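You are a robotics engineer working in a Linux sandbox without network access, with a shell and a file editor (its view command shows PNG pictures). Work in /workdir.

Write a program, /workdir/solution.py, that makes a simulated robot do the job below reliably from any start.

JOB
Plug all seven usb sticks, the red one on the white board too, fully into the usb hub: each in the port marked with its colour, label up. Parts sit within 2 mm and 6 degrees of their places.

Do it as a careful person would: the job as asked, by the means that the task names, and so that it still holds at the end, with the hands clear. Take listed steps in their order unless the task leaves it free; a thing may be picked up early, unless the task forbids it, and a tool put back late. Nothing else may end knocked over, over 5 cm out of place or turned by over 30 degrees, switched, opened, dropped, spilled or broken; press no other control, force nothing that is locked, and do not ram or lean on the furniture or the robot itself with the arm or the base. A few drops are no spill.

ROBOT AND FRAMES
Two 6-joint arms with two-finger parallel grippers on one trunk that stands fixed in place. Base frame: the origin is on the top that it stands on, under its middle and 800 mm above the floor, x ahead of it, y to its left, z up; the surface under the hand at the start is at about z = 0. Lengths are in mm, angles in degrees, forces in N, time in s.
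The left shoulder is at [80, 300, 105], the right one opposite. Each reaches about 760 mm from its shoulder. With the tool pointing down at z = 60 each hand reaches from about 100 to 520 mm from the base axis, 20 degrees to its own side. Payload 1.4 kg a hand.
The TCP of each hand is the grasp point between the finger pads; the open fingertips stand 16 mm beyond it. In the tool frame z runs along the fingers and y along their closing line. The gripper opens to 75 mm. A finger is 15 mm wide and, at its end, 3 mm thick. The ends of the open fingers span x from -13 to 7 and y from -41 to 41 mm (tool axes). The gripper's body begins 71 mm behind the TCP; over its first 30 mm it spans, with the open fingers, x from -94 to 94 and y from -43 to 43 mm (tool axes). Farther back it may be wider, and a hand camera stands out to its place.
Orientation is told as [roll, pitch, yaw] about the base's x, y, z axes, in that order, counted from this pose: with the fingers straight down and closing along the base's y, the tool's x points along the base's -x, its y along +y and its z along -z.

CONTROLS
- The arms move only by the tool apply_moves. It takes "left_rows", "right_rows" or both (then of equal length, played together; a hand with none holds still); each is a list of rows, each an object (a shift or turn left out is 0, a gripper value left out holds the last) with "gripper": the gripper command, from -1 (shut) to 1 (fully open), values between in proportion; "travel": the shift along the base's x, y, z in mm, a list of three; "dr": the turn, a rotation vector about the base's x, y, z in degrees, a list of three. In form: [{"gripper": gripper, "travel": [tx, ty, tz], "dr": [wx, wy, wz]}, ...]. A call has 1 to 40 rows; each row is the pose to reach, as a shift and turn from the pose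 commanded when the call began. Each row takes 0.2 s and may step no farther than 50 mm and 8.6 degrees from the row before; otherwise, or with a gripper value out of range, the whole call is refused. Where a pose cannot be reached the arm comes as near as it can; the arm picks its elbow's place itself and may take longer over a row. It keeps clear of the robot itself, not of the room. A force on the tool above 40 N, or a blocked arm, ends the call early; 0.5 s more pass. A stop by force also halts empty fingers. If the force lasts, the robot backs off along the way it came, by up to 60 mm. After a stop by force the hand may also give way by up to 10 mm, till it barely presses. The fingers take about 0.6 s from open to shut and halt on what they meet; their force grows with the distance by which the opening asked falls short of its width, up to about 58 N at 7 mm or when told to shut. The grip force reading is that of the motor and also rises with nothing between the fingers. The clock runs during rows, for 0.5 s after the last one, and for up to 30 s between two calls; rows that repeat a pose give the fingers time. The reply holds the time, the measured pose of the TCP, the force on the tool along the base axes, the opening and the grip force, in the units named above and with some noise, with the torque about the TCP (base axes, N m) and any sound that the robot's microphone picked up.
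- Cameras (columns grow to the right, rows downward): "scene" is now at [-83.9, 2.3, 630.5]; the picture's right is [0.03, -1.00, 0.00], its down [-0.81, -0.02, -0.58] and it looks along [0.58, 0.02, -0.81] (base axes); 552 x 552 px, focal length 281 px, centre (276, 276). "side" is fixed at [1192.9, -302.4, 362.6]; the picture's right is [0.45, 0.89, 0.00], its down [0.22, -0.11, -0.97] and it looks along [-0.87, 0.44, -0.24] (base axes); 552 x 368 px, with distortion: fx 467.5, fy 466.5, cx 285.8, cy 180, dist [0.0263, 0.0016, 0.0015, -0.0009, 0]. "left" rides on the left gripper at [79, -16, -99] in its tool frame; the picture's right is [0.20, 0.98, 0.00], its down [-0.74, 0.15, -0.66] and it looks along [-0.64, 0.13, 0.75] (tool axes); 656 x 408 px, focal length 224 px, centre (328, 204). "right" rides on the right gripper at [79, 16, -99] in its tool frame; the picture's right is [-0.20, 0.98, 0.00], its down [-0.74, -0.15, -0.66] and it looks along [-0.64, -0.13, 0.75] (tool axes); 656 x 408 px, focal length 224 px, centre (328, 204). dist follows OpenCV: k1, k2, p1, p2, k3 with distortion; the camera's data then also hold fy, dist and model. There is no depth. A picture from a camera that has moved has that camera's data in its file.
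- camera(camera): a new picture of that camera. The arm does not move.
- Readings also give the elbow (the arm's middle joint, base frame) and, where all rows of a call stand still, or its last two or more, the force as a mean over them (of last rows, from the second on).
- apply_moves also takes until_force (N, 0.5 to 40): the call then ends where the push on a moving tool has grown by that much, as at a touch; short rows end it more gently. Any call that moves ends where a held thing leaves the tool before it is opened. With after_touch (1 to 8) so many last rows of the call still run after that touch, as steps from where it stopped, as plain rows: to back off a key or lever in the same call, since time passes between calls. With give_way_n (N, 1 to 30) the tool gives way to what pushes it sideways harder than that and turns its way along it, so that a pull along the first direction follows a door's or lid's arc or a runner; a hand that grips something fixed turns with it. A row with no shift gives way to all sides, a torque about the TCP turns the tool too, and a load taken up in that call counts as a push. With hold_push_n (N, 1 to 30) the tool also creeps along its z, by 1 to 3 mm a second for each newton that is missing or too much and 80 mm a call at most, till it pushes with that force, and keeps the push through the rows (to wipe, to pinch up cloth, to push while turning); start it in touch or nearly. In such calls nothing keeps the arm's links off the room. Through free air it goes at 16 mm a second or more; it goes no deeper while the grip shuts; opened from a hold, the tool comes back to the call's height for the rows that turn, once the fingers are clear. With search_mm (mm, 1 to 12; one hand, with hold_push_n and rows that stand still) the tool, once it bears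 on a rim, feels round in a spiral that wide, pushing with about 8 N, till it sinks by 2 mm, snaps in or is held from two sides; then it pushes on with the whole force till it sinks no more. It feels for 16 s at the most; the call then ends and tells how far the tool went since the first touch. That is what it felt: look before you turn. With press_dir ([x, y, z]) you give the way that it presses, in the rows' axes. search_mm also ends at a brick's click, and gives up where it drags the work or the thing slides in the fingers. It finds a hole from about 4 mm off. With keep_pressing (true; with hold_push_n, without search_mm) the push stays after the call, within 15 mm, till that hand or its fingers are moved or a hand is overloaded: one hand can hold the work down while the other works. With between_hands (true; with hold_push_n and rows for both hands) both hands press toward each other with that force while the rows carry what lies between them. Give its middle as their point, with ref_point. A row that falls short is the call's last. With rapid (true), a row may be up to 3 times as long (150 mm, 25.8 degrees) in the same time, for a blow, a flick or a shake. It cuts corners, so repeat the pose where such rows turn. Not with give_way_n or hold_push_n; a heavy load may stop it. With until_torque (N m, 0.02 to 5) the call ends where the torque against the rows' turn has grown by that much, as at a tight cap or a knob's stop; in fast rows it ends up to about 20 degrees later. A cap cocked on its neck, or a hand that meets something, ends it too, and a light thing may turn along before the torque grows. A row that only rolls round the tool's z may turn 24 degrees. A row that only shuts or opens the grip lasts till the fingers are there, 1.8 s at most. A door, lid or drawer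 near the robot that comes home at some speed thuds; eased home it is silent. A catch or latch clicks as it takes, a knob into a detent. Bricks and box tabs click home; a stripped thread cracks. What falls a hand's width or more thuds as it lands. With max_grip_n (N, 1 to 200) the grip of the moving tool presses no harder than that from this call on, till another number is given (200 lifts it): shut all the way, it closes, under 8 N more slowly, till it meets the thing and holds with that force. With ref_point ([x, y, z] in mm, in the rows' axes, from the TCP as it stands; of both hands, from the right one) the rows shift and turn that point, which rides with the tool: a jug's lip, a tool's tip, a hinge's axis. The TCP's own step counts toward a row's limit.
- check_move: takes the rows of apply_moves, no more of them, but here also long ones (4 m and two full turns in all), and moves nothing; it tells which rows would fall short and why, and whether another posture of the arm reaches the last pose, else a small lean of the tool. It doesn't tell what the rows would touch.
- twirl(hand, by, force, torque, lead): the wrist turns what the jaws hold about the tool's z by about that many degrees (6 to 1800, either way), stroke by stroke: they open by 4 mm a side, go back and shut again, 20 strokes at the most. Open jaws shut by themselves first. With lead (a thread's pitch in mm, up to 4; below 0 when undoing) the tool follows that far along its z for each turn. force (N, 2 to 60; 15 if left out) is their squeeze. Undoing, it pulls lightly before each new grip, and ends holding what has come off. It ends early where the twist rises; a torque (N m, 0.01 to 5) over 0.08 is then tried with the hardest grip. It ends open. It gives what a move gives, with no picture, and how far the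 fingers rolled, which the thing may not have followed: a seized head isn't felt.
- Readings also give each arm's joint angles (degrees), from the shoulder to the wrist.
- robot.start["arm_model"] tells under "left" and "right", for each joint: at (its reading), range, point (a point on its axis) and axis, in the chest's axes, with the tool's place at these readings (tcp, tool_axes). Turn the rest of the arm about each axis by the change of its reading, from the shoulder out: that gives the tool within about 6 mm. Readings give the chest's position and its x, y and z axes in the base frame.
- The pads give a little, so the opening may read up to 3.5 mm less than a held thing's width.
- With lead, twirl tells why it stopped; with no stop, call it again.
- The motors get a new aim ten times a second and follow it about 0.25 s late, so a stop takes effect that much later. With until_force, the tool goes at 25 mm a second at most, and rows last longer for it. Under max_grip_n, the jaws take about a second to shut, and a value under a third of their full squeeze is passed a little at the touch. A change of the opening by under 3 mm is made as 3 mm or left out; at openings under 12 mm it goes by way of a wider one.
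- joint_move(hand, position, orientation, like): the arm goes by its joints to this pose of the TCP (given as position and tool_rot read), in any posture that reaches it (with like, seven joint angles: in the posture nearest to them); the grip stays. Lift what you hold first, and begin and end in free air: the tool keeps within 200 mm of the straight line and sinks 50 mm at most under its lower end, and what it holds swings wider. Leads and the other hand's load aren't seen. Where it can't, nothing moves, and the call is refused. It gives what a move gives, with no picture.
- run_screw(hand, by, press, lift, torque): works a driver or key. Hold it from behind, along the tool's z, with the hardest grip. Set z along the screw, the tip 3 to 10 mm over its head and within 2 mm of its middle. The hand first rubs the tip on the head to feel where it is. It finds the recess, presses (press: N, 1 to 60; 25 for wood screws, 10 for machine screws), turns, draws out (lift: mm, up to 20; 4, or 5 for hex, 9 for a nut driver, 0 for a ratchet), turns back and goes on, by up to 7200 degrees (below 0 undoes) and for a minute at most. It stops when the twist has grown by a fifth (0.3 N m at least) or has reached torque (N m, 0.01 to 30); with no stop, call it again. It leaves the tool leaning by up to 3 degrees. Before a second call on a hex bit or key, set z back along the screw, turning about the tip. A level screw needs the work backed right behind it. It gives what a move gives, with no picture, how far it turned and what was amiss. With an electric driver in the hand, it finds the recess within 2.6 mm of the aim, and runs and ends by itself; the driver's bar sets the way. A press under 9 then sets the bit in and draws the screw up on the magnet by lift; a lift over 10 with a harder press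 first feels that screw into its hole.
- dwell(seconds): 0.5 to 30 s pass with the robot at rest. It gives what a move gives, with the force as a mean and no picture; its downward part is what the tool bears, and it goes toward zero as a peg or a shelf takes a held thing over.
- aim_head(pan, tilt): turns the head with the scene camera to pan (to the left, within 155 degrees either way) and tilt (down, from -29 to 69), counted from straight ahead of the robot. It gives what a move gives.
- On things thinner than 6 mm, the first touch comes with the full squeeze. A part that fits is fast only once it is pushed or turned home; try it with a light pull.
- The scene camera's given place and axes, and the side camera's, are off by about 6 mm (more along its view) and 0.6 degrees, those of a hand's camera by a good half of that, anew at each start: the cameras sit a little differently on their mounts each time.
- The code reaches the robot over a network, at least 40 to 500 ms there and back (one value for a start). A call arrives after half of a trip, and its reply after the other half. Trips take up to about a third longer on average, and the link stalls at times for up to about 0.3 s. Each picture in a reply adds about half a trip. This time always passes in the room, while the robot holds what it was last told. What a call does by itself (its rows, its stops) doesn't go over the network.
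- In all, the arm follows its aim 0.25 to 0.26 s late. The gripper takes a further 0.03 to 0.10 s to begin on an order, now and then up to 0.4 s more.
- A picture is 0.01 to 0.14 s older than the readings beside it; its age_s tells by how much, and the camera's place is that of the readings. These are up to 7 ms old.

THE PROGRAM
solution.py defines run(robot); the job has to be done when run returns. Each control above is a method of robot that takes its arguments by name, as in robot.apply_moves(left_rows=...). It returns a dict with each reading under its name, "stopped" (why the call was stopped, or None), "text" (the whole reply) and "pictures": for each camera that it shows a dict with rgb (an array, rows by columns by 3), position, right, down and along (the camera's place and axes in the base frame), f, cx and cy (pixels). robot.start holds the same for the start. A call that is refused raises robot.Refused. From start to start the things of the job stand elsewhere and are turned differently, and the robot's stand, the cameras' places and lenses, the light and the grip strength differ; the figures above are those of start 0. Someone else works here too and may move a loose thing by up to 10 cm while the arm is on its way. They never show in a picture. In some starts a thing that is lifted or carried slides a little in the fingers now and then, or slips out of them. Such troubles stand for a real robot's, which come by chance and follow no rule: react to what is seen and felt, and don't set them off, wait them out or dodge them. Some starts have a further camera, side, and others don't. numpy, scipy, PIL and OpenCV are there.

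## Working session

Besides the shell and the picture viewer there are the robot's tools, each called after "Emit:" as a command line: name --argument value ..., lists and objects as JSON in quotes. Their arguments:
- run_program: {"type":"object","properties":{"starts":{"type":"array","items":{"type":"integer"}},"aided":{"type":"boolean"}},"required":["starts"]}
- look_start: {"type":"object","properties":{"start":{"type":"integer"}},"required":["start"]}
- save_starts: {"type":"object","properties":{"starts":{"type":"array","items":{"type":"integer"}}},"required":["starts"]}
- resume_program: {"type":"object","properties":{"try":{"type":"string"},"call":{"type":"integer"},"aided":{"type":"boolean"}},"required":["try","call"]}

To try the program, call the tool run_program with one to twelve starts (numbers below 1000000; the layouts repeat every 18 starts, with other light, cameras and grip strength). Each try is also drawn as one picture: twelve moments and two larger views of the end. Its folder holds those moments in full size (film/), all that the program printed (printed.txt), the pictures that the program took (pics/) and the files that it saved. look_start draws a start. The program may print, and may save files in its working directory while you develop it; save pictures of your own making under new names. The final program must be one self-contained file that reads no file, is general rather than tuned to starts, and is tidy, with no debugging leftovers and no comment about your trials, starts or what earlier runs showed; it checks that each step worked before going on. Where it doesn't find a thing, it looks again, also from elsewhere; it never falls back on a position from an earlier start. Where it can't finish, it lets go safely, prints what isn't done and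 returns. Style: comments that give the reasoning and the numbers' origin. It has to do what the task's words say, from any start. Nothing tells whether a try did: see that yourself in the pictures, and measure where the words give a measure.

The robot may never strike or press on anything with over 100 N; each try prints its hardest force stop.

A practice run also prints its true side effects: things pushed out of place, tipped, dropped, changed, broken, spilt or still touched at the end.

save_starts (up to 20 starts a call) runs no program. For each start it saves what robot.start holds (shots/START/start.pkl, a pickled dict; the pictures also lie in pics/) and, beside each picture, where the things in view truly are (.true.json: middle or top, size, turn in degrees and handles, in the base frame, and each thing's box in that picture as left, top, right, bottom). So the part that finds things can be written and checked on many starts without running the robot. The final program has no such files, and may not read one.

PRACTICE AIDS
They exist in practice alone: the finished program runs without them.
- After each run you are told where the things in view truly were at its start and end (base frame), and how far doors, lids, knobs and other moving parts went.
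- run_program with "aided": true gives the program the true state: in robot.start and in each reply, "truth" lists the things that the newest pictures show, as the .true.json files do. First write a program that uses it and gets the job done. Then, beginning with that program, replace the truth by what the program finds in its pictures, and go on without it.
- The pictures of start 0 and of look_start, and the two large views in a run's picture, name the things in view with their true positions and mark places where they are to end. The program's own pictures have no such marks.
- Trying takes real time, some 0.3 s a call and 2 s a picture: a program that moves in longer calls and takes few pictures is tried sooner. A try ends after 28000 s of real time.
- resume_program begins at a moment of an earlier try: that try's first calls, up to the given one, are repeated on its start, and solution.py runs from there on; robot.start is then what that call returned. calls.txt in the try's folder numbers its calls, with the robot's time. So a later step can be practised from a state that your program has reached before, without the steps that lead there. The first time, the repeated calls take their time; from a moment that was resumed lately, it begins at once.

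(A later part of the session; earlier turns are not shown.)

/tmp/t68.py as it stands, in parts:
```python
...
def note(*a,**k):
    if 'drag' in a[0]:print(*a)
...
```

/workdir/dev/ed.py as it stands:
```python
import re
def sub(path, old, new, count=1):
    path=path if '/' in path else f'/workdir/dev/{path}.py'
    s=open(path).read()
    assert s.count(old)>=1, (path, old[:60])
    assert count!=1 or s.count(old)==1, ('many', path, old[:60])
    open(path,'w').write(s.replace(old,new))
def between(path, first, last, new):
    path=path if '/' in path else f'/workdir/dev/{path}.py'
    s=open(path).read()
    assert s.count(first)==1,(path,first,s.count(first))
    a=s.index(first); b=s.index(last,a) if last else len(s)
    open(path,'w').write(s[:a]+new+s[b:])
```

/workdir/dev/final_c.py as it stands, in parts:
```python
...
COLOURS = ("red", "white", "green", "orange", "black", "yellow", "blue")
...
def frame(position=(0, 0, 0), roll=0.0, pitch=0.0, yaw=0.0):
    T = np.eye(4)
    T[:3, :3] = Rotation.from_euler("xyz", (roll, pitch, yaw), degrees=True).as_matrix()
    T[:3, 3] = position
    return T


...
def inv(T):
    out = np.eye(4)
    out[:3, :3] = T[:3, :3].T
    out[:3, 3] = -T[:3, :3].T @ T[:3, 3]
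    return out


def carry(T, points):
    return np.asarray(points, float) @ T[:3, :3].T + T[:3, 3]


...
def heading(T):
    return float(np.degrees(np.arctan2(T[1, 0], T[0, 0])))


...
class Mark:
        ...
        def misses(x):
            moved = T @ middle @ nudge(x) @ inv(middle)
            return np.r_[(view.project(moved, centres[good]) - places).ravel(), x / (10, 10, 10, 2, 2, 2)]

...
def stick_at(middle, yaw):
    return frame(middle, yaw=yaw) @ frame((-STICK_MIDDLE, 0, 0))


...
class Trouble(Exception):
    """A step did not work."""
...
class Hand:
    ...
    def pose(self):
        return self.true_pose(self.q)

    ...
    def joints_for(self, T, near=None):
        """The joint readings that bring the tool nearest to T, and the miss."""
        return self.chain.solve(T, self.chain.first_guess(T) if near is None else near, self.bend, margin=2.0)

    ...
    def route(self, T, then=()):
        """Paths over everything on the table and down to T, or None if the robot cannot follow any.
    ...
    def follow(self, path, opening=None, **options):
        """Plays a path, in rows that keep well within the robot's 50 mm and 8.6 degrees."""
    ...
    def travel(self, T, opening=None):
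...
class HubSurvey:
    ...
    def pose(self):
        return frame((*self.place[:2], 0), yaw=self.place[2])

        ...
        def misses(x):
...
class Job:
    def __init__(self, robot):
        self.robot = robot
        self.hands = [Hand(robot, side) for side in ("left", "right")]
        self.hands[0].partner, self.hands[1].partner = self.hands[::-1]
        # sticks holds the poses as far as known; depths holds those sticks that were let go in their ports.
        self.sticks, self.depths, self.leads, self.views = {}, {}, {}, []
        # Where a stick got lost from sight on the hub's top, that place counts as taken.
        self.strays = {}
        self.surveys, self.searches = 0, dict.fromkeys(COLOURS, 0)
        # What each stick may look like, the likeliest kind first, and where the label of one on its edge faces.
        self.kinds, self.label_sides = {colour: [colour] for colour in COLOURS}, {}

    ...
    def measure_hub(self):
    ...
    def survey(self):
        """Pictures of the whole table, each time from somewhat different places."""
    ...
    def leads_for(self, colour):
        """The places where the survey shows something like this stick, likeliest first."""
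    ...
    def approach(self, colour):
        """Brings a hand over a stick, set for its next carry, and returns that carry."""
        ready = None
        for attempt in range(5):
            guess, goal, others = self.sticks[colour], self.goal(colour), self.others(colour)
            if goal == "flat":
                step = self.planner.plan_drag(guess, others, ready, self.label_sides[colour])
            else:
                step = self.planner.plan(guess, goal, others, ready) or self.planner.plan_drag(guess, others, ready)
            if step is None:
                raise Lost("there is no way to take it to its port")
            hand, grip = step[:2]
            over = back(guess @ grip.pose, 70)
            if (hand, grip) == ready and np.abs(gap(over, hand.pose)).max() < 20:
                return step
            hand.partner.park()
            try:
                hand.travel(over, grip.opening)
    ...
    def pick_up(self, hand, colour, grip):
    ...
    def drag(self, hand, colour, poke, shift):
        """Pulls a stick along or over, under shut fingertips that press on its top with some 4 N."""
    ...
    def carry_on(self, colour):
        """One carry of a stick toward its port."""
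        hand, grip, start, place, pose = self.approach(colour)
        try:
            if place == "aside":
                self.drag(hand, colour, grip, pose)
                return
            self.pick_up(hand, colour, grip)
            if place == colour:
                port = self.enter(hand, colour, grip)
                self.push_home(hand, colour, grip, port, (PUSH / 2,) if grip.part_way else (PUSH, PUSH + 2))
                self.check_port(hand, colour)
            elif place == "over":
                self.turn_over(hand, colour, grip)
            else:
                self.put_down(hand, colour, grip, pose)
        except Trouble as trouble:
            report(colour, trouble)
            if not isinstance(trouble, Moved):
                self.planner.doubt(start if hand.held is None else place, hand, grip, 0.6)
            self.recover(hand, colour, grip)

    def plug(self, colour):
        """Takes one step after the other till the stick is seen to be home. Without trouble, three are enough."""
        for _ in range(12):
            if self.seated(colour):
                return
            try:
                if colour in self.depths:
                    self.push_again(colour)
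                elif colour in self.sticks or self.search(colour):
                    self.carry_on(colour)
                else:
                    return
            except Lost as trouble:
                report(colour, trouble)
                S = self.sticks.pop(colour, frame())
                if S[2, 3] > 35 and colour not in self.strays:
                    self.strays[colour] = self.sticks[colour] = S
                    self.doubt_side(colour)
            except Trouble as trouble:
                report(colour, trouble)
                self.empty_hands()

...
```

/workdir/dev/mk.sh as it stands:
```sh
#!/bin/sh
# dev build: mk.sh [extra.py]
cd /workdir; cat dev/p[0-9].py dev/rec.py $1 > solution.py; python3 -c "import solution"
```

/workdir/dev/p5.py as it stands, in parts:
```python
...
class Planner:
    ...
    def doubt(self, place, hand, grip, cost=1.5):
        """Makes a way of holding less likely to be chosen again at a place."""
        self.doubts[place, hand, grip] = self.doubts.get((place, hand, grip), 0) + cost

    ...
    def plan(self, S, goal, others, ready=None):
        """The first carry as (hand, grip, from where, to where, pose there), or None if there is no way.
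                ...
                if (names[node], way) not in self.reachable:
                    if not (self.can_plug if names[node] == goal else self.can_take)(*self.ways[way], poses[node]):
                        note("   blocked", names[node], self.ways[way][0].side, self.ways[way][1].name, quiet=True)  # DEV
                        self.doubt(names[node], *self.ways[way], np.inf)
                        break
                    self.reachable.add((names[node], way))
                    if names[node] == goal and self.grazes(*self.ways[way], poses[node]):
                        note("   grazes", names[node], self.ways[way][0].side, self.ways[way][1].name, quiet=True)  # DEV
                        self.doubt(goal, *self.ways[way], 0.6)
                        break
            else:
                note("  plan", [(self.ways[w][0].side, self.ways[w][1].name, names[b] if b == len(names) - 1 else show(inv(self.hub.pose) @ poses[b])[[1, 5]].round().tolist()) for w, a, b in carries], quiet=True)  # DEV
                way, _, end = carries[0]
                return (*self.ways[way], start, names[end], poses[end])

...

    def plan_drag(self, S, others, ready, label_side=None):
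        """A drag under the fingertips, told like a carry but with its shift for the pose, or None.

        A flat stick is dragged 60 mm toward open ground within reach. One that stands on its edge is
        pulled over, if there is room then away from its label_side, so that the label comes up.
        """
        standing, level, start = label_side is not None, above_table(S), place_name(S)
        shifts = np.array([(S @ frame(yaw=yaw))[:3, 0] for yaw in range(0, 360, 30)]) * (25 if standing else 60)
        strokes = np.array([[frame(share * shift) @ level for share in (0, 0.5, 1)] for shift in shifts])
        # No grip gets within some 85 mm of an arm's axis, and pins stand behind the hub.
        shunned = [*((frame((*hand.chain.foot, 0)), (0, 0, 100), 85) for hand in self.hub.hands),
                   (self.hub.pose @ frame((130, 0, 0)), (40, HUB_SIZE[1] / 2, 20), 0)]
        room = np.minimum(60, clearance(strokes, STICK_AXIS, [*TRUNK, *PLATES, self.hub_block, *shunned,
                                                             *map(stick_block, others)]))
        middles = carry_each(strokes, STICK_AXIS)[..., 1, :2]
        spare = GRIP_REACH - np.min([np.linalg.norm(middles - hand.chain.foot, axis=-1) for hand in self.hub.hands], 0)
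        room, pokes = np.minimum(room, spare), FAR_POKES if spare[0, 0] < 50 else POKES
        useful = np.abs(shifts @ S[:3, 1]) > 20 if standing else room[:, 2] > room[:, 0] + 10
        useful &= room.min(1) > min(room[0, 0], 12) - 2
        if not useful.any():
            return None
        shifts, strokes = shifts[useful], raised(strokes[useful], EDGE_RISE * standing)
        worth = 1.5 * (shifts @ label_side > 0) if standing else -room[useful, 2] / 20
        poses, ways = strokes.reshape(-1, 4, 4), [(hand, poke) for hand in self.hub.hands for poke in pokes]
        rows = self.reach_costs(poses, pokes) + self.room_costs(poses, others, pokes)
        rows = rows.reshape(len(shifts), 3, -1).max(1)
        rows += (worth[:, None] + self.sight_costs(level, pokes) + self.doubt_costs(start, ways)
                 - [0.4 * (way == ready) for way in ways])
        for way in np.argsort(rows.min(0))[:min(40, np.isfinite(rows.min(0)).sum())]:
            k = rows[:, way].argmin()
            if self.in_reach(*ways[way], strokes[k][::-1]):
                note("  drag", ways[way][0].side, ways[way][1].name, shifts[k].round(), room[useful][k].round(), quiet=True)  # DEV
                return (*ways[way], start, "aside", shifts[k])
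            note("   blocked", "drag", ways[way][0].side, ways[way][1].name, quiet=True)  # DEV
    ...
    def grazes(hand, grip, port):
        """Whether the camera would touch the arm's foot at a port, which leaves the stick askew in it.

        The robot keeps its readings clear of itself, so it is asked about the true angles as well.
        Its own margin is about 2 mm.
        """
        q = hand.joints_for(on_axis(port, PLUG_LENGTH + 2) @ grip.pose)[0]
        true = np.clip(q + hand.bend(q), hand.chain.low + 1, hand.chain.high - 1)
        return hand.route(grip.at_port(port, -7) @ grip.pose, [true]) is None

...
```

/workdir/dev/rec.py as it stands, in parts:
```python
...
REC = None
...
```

View /workdir/runs/038_start524/film.png

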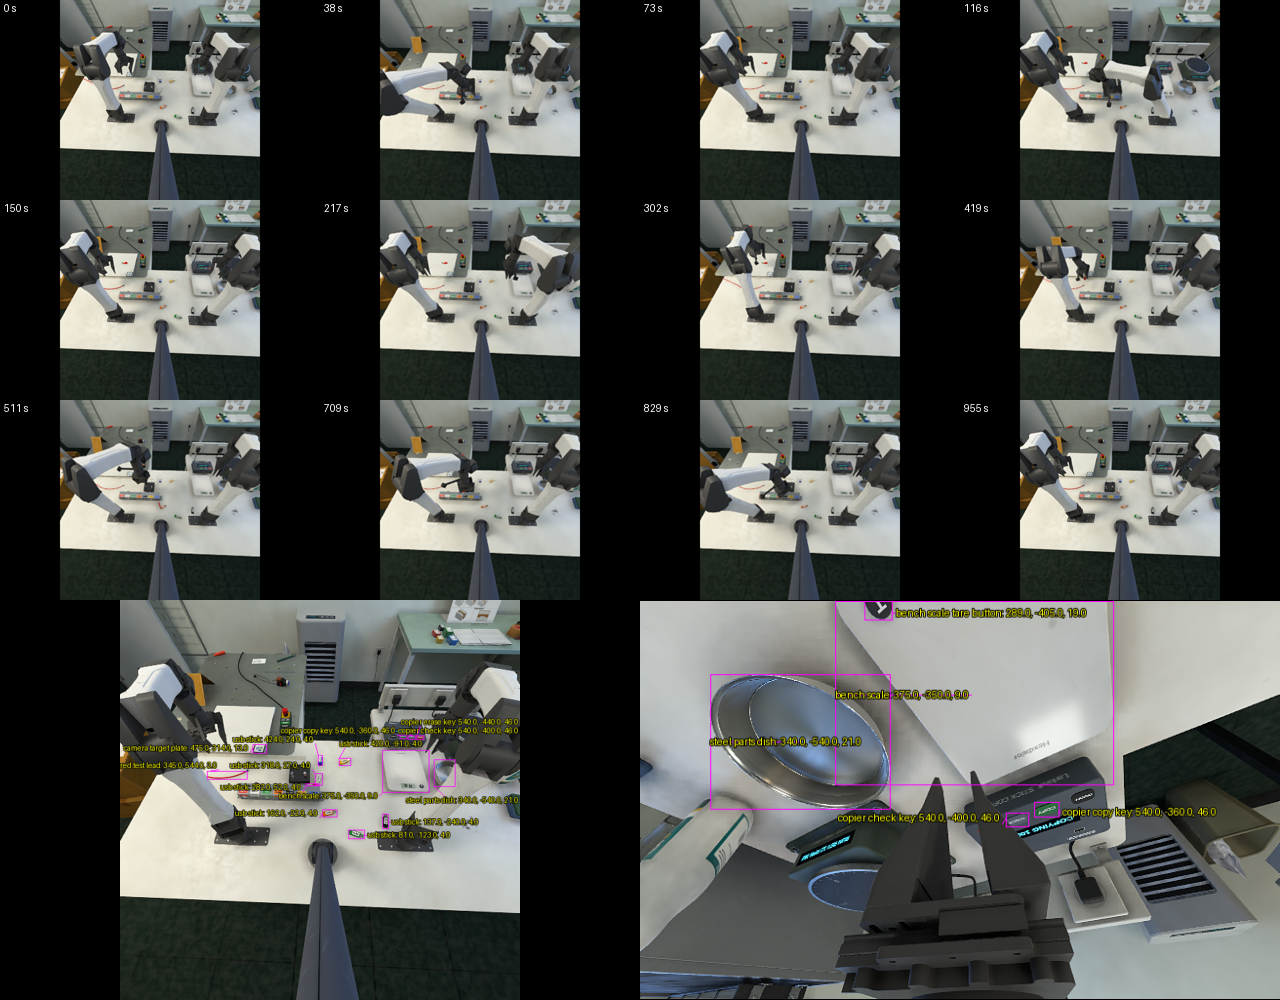

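```bash
cd /workdir; cat dev/rec.py; cat dev/e40.py; cat dev/e32.py; sed -n 250,280p runs/038_start524/calls.txt | cut -c1-150
```

```text
# dev only
import pickle, time
np.set_printoptions(suppress=True, linewidth=190)
REC = None
class Recorder:
    def __init__(self, robot):
        global REC
        REC = self
        self._r = robot; self.start = robot.start; self.Refused = robot.Refused; self.log = [('start', {}, robot.start)]
        self.spent = {}; self.n = {}; self.kept = []; self.lines = []; self.shots = 0; self.loud = 0; self.calls = 0; self.t = 0; self.truth = None; self.t0 = time.time()
    def __getattr__(self, name):
        f = getattr(self._r, name)
        def call(**k):
            t=time.time(); o = f(**k); self.spent[name]=self.spent.get(name,0)+time.time()-t; self.n[name]=self.n.get(name,0)+1; self.calls += name != 'check_move'; self.t = o.get('t', self.t)
            if name == 'camera': self.shots += 1; self.truth = o.get('truth')
            self.log.append((name, k, {**{a: b for a, b in o.items() if a != 'pictures'}, 'call': self.calls,
                                       'pictures': {c: {a: b for a, b in p.items() if a != 'rgb'} for c, p in o.get('pictures', {}).items()}}))
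            return o
        return call
    def save(self):
        print('real', round(time.time() - self.t0), 'cpu', round(time.process_time()), 'sim', round(self.t), 'loud', self.loud)
        pickle.dump(self.log, open('log.pkl', 'wb')); pickle.dump(self.kept, open('kept.pkl', 'wb')); open('notes.txt', 'w').write('\n'.join(self.lines) + '\n')
def note(*a, quiet=False):
    line = ' '.join(map(str, a)).replace('np.float64', '').replace('array', '')
    REC.lines.append('%4d %5.0f ' % (REC.calls, REC.t) + line)
    if not quiet:
        REC.loud += 1
        if REC.loud < 4: print(REC.calls, line[:100])
def keep(tag, view, **data):
    REC.kept.append(dict(data, tag=tag, call=view.call, truth=view.truth, pose=view.pose, f=view.f, centre=view.centre, hidden=cv2.imencode('.png', view.hidden)[1]))
_init = View.__init__
def _view(self, *a):
    _init(self, *a); self.call, self.truth = REC.calls, REC.truth
View.__init__ = _view
def rpy(T): return Rotation.from_matrix(T[:3, :3]).as_euler('xyz', degrees=True)
def show(T): return np.r_[T[:3, 3], rpy(T)].round(2)
# dev: pushes the red stick out of reach first, to practise the far drag
def _run(self):
    self.measure_hub(); self.survey()
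    for colour in COLOURS:
        if self.leads_for(colour): self.sticks[colour] = self.leads[colour].pop(0)
    rng = np.random.default_rng(int(abs(REC.start['left_position'][0] * 977 + REC.start['right_position'][2] * 131)))
    hand = self.hands[0]
    self.approach('red'); S = self.sticks['red']; m = middle_of(S)[:2] - hand.chain.foot; r = np.linalg.norm(m)
    goal = rng.uniform(648, 728); d = goal - r
    out = np.r_[m / r, 0]; shift = out * d
    pokes = [Poke(-20, t, roll, 0, -13) for t in range(0, 360, 15) for roll in (54, -54)]
    poses = np.array([S, frame(shift) @ S]); rows = self.planner.reach_costs(poses, pokes)[:, :len(pokes)].max(0)
    rows += [-3 * (S @ p.pose)[:3, 2] @ out for p in pokes]
    poke = pokes[int(rows.argmin())]
    hand.travel(back(S @ poke.pose, 70), 0)
    P = frame(-out * 6) @ S @ poke.pose
    hand.settle(raised(P, 14))
    low = raised(S, -8); rise = self.feel_ground(hand, poke, frame(-out * 6) @ low)
    top = raised(P, rise - 8 - 1); hand.glide(top, 6)
    hand.creep(hand.line(frame(shift + 10 * out) @ top, 4)); self.let_go(hand, poke); hand.park()
    REC.loud = -5; note('pushed out', round(d), 'to', round(goal), [t['centre'] for t in REC.camera(camera='scene').get('truth') or [] if t['name'] == 'usb stick'][:1])
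    self.sticks['red'] = frame(out * max(0, d - 100)) @ S
    self.plug('red')
Job.run = _run
# dev: puts sticks on edge / on their backs, or drops the red one near the foot, to practise the recovery
FORCE = {}; DROP = {'on': False}
_goal, _turn, _enter = Job.goal, Job.turn_over, Job.enter
Job.goal = lambda self, colour: 'over' if colour in FORCE else _goal(self, colour)
def turn_over(self, hand, colour, grip):
    if FORCE.pop(colour, 2) == 2: return _turn(self, hand, colour, grip)
    S = self.sticks[colour]; self.doubt_side(colour); end = S @ grip.stroke
    hand.travel(raised(end @ inv(hand.held), 20)); hand.settle(raised(end @ inv(hand.held), 10)); self.set_down(hand, grip, raised(end, -1.5))
Job.turn_over = turn_over
def enter(self, hand, colour, grip):
    if not DROP['on']: return _enter(self, hand, colour, grip)
    DROP['on'] = False; rng = DROP['rng']
    port = self.hub.pose @ self.hub.port(colour)
    hand.travel(raised(grip.at_port(port, -7 - rng.uniform(0, 5), rng.uniform(-10, 10)), rng.uniform(5, 50)) @ inv(hand.held))
    with contextlib.suppress(Trouble): hand.follow(hand.aim, 28)
    with contextlib.suppress(Trouble): hand.follow(hand.aim, 0)
    raise Trouble('DROP')
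Job.enter = enter
def _run(self):
    self.measure_hub(); self.survey()
    for colour in COLOURS:
        if self.leads_for(colour): self.sticks[colour] = self.leads[colour].pop(0)
    rng = DROP['rng'] = np.random.default_rng(int(abs(REC.start['left_position'][0] * 977 + REC.start['right_position'][2] * 131)))
    face, y = (self.hub.pose @ self.hub.port('red'))[:2, 3]
    if y > 295: DROP['on'] = True; todo = ['red']
    elif face < 185: todo = ['red', 'white']; FORCE['white'] = int(rng.integers(1, 3))
    else:
        todo = ['white', 'green', 'black']; FORCE.update(zip(todo, map(int, rng.permutation([1, 1, 2]))))
    note('todo', todo, FORCE, quiet=True)
    for colour in todo: self.plug(colour)
Job.run = _run
250 401.4 s camera
251 403.5 s check_move
252 405.9 s apply_moves
253 406.3 s camera
254 407.4 s check_move
255 410.2 s apply_moves
256 410.6 s check_move
257 412.9 s apply_moves
258 413.3 s check_move
259 415.5 s apply_moves
260 416.6 s apply_moves
261 416.9 s check_move
262 419.1 s apply_moves
263 422.1 s apply_moves
264 423.6 s apply_moves
265 425.2 s apply_moves
266 426.7 s apply_moves
267 427.0 s check_move
268 427.3 s check_move
269 435.2 s apply_moves
270 436.4 s apply_moves
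271 436.7 s check_move
272 438.8 s apply_moves
273 439.1 s check_move
274 441.2 s apply_moves
275 441.5 s camera
276 443.2 s check_move
277 445.7 s apply_moves
278 446.9 s apply_moves
279 447.3 s check_move
280 449.1 s apply_moves
```

```bash
cd /workdir; mkdir -p dev/v10; cp dev/p?.py dev/v10/; python3 - <<'E'
import sys; sys.path.insert(0,'dev')
from ed import *
sub('p5','self.doubt(goal, *self.ways[way], 0.6)','self.doubt(goal, *self.ways[way])')
sub('p5','''        The robot keeps its readings clear of itself, so it is asked about the true angles as well.
        Its own margin is about 2 mm.
''','''        The robot keeps its readings clear of itself, so it is asked about the true angles as well.
''')
sub('p5','def plan_drag(self, S, others, ready, label_side=None):','def plan_drag(self, S, others, ready, length, label_side=None):')
sub('p5','''        A flat stick is dragged 60 mm toward open ground within reach. One that stands on its edge is
        pulled over, if there is room then away from its label_side, so that the label comes up.
''','''        A flat stick is dragged toward open ground within reach. One that stands on its edge is
        pulled over, if there is room then away from its label_side, so that the label comes up.
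''')
sub('p5','range(0, 360, 30)]) * (25 if standing else 60)','range(0, 360, 30)]) * length')
sub('p5','''        strokes = np.array([[frame(share * shift) @ level for share in (0, 0.5, 1)] for shift in shifts])
''','''        shares = np.linspace(0, 1, max(3, length // 30 + 1))
        strokes = np.array([[frame(share * shift) @ level for share in shares] for shift in shifts])
''')
sub('p5','else room[:, 2] > room[:, 0] + 10','else room[:, -1] > room[:, 0] + 10')
sub('p5','else -room[useful, 2] / 20','else -room[useful, -1] / 20')
sub('p5','rows.reshape(len(shifts), 3, -1)','rows.reshape(len(shifts), len(shares), -1)')
sub('p6','''                step = self.planner.plan_drag(guess, others, ready, self.label_sides[colour])
            else:
                step = self.planner.plan(guess, goal, others, ready) or self.planner.plan_drag(guess, others, ready)
''','''                step = self.planner.plan_drag(guess, others, ready, 25, self.label_sides[colour])
            else:
                # Where two grips in a row have failed, something unseen is in the fingers' way.
                hemmed_in = self.misses[colour] > 1 and guess[2, 3] < 35
                step = (hemmed_in and self.planner.plan_drag(guess, others, ready, 120)
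                        or self.planner.plan(guess, goal, others, ready)
                        or self.planner.plan_drag(guess, others, ready, 60))
''')
sub('p6','''        self.surveys, self.searches = 0, dict.fromkeys(COLOURS, 0)
''','''        self.surveys, self.searches, self.misses = 0, dict.fromkeys(COLOURS, 0), dict.fromkeys(COLOURS, 0)
''')
sub('p6','''            if place == "aside":
                self.drag(hand, colour, grip, pose)
                return
            self.pick_up(hand, colour, grip)
''','''            if place == "aside":
                self.misses[colour] = 0
                self.drag(hand, colour, grip, pose)
                return
            self.misses[colour] += 1
            self.pick_up(hand, colour, grip)
            self.misses[colour] = 0
''')
sub('p6','''            if not isinstance(trouble, Moved):
                self.planner''','''            if isinstance(trouble, Moved):
                self.misses[colour] = 0
            else:
                self.planner''')
sub('p6','for _ in range(12):\n            if self.seated','for _ in range(20):\n            if self.seated')
E
cat > dev/e42.py <<'E'
# dev: lets sticks fall behind the hub, under the way of a steep carry, to practise getting them back
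DROP = {}
_enter, _put = Job.enter, Job.put_down
def fall(self, hand, colour):
    x, y, z = DROP.pop(colour)
    T = hand.pose.copy(); S = T @ hand.held
    goal = stick_at(carry(self.hub.pose, (x, y, z)), heading(S))
    for turn in DROP['rng'].permutation(np.arange(0, 360, 45)):
        G = stick_at(carry(self.hub.pose, (x, y, z)), turn) @ inv(hand.held)
        if hand.joints_for(G)[1] < 1 and hand.route(G) is not None: break
    hand.travel(G)
    with contextlib.suppress(Trouble): hand.follow(hand.aim, 70)
    with contextlib.suppress(Trouble): hand.follow(hand.aim, 0)
    raise Trouble('DROP')
Job.enter = lambda self, hand, colour, grip: fall(self, hand, colour) if colour in DROP else _enter(self, hand, colour, grip)
Job.put_down = lambda self, hand, colour, grip, place: fall(self, hand, colour) if colour in DROP else _put(self, hand, colour, grip, place)
def _run(self):
    self.measure_hub(); self.survey()
    for colour in COLOURS:
        if self.leads_for(colour): self.sticks[colour] = self.leads[colour].pop(0)
    rng = DROP['rng'] = np.random.default_rng(int(abs(REC.start['left_position'][0] * 977 + REC.start['right_position'][2] * 131)))
    DROP['green'] = (rng.uniform(68, 80), rng.uniform(-140, -115), 80)
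    DROP['orange'] = (rng.uniform(95, 150), rng.uniform(-100, -20), 85)
    note('drops', DROP, quiet=True)
    for colour in ('green', 'orange'): self.plug(colour)
Job.run = _run
E
sh dev/mk.sh dev/e42.py
```

```text
(no output)
```

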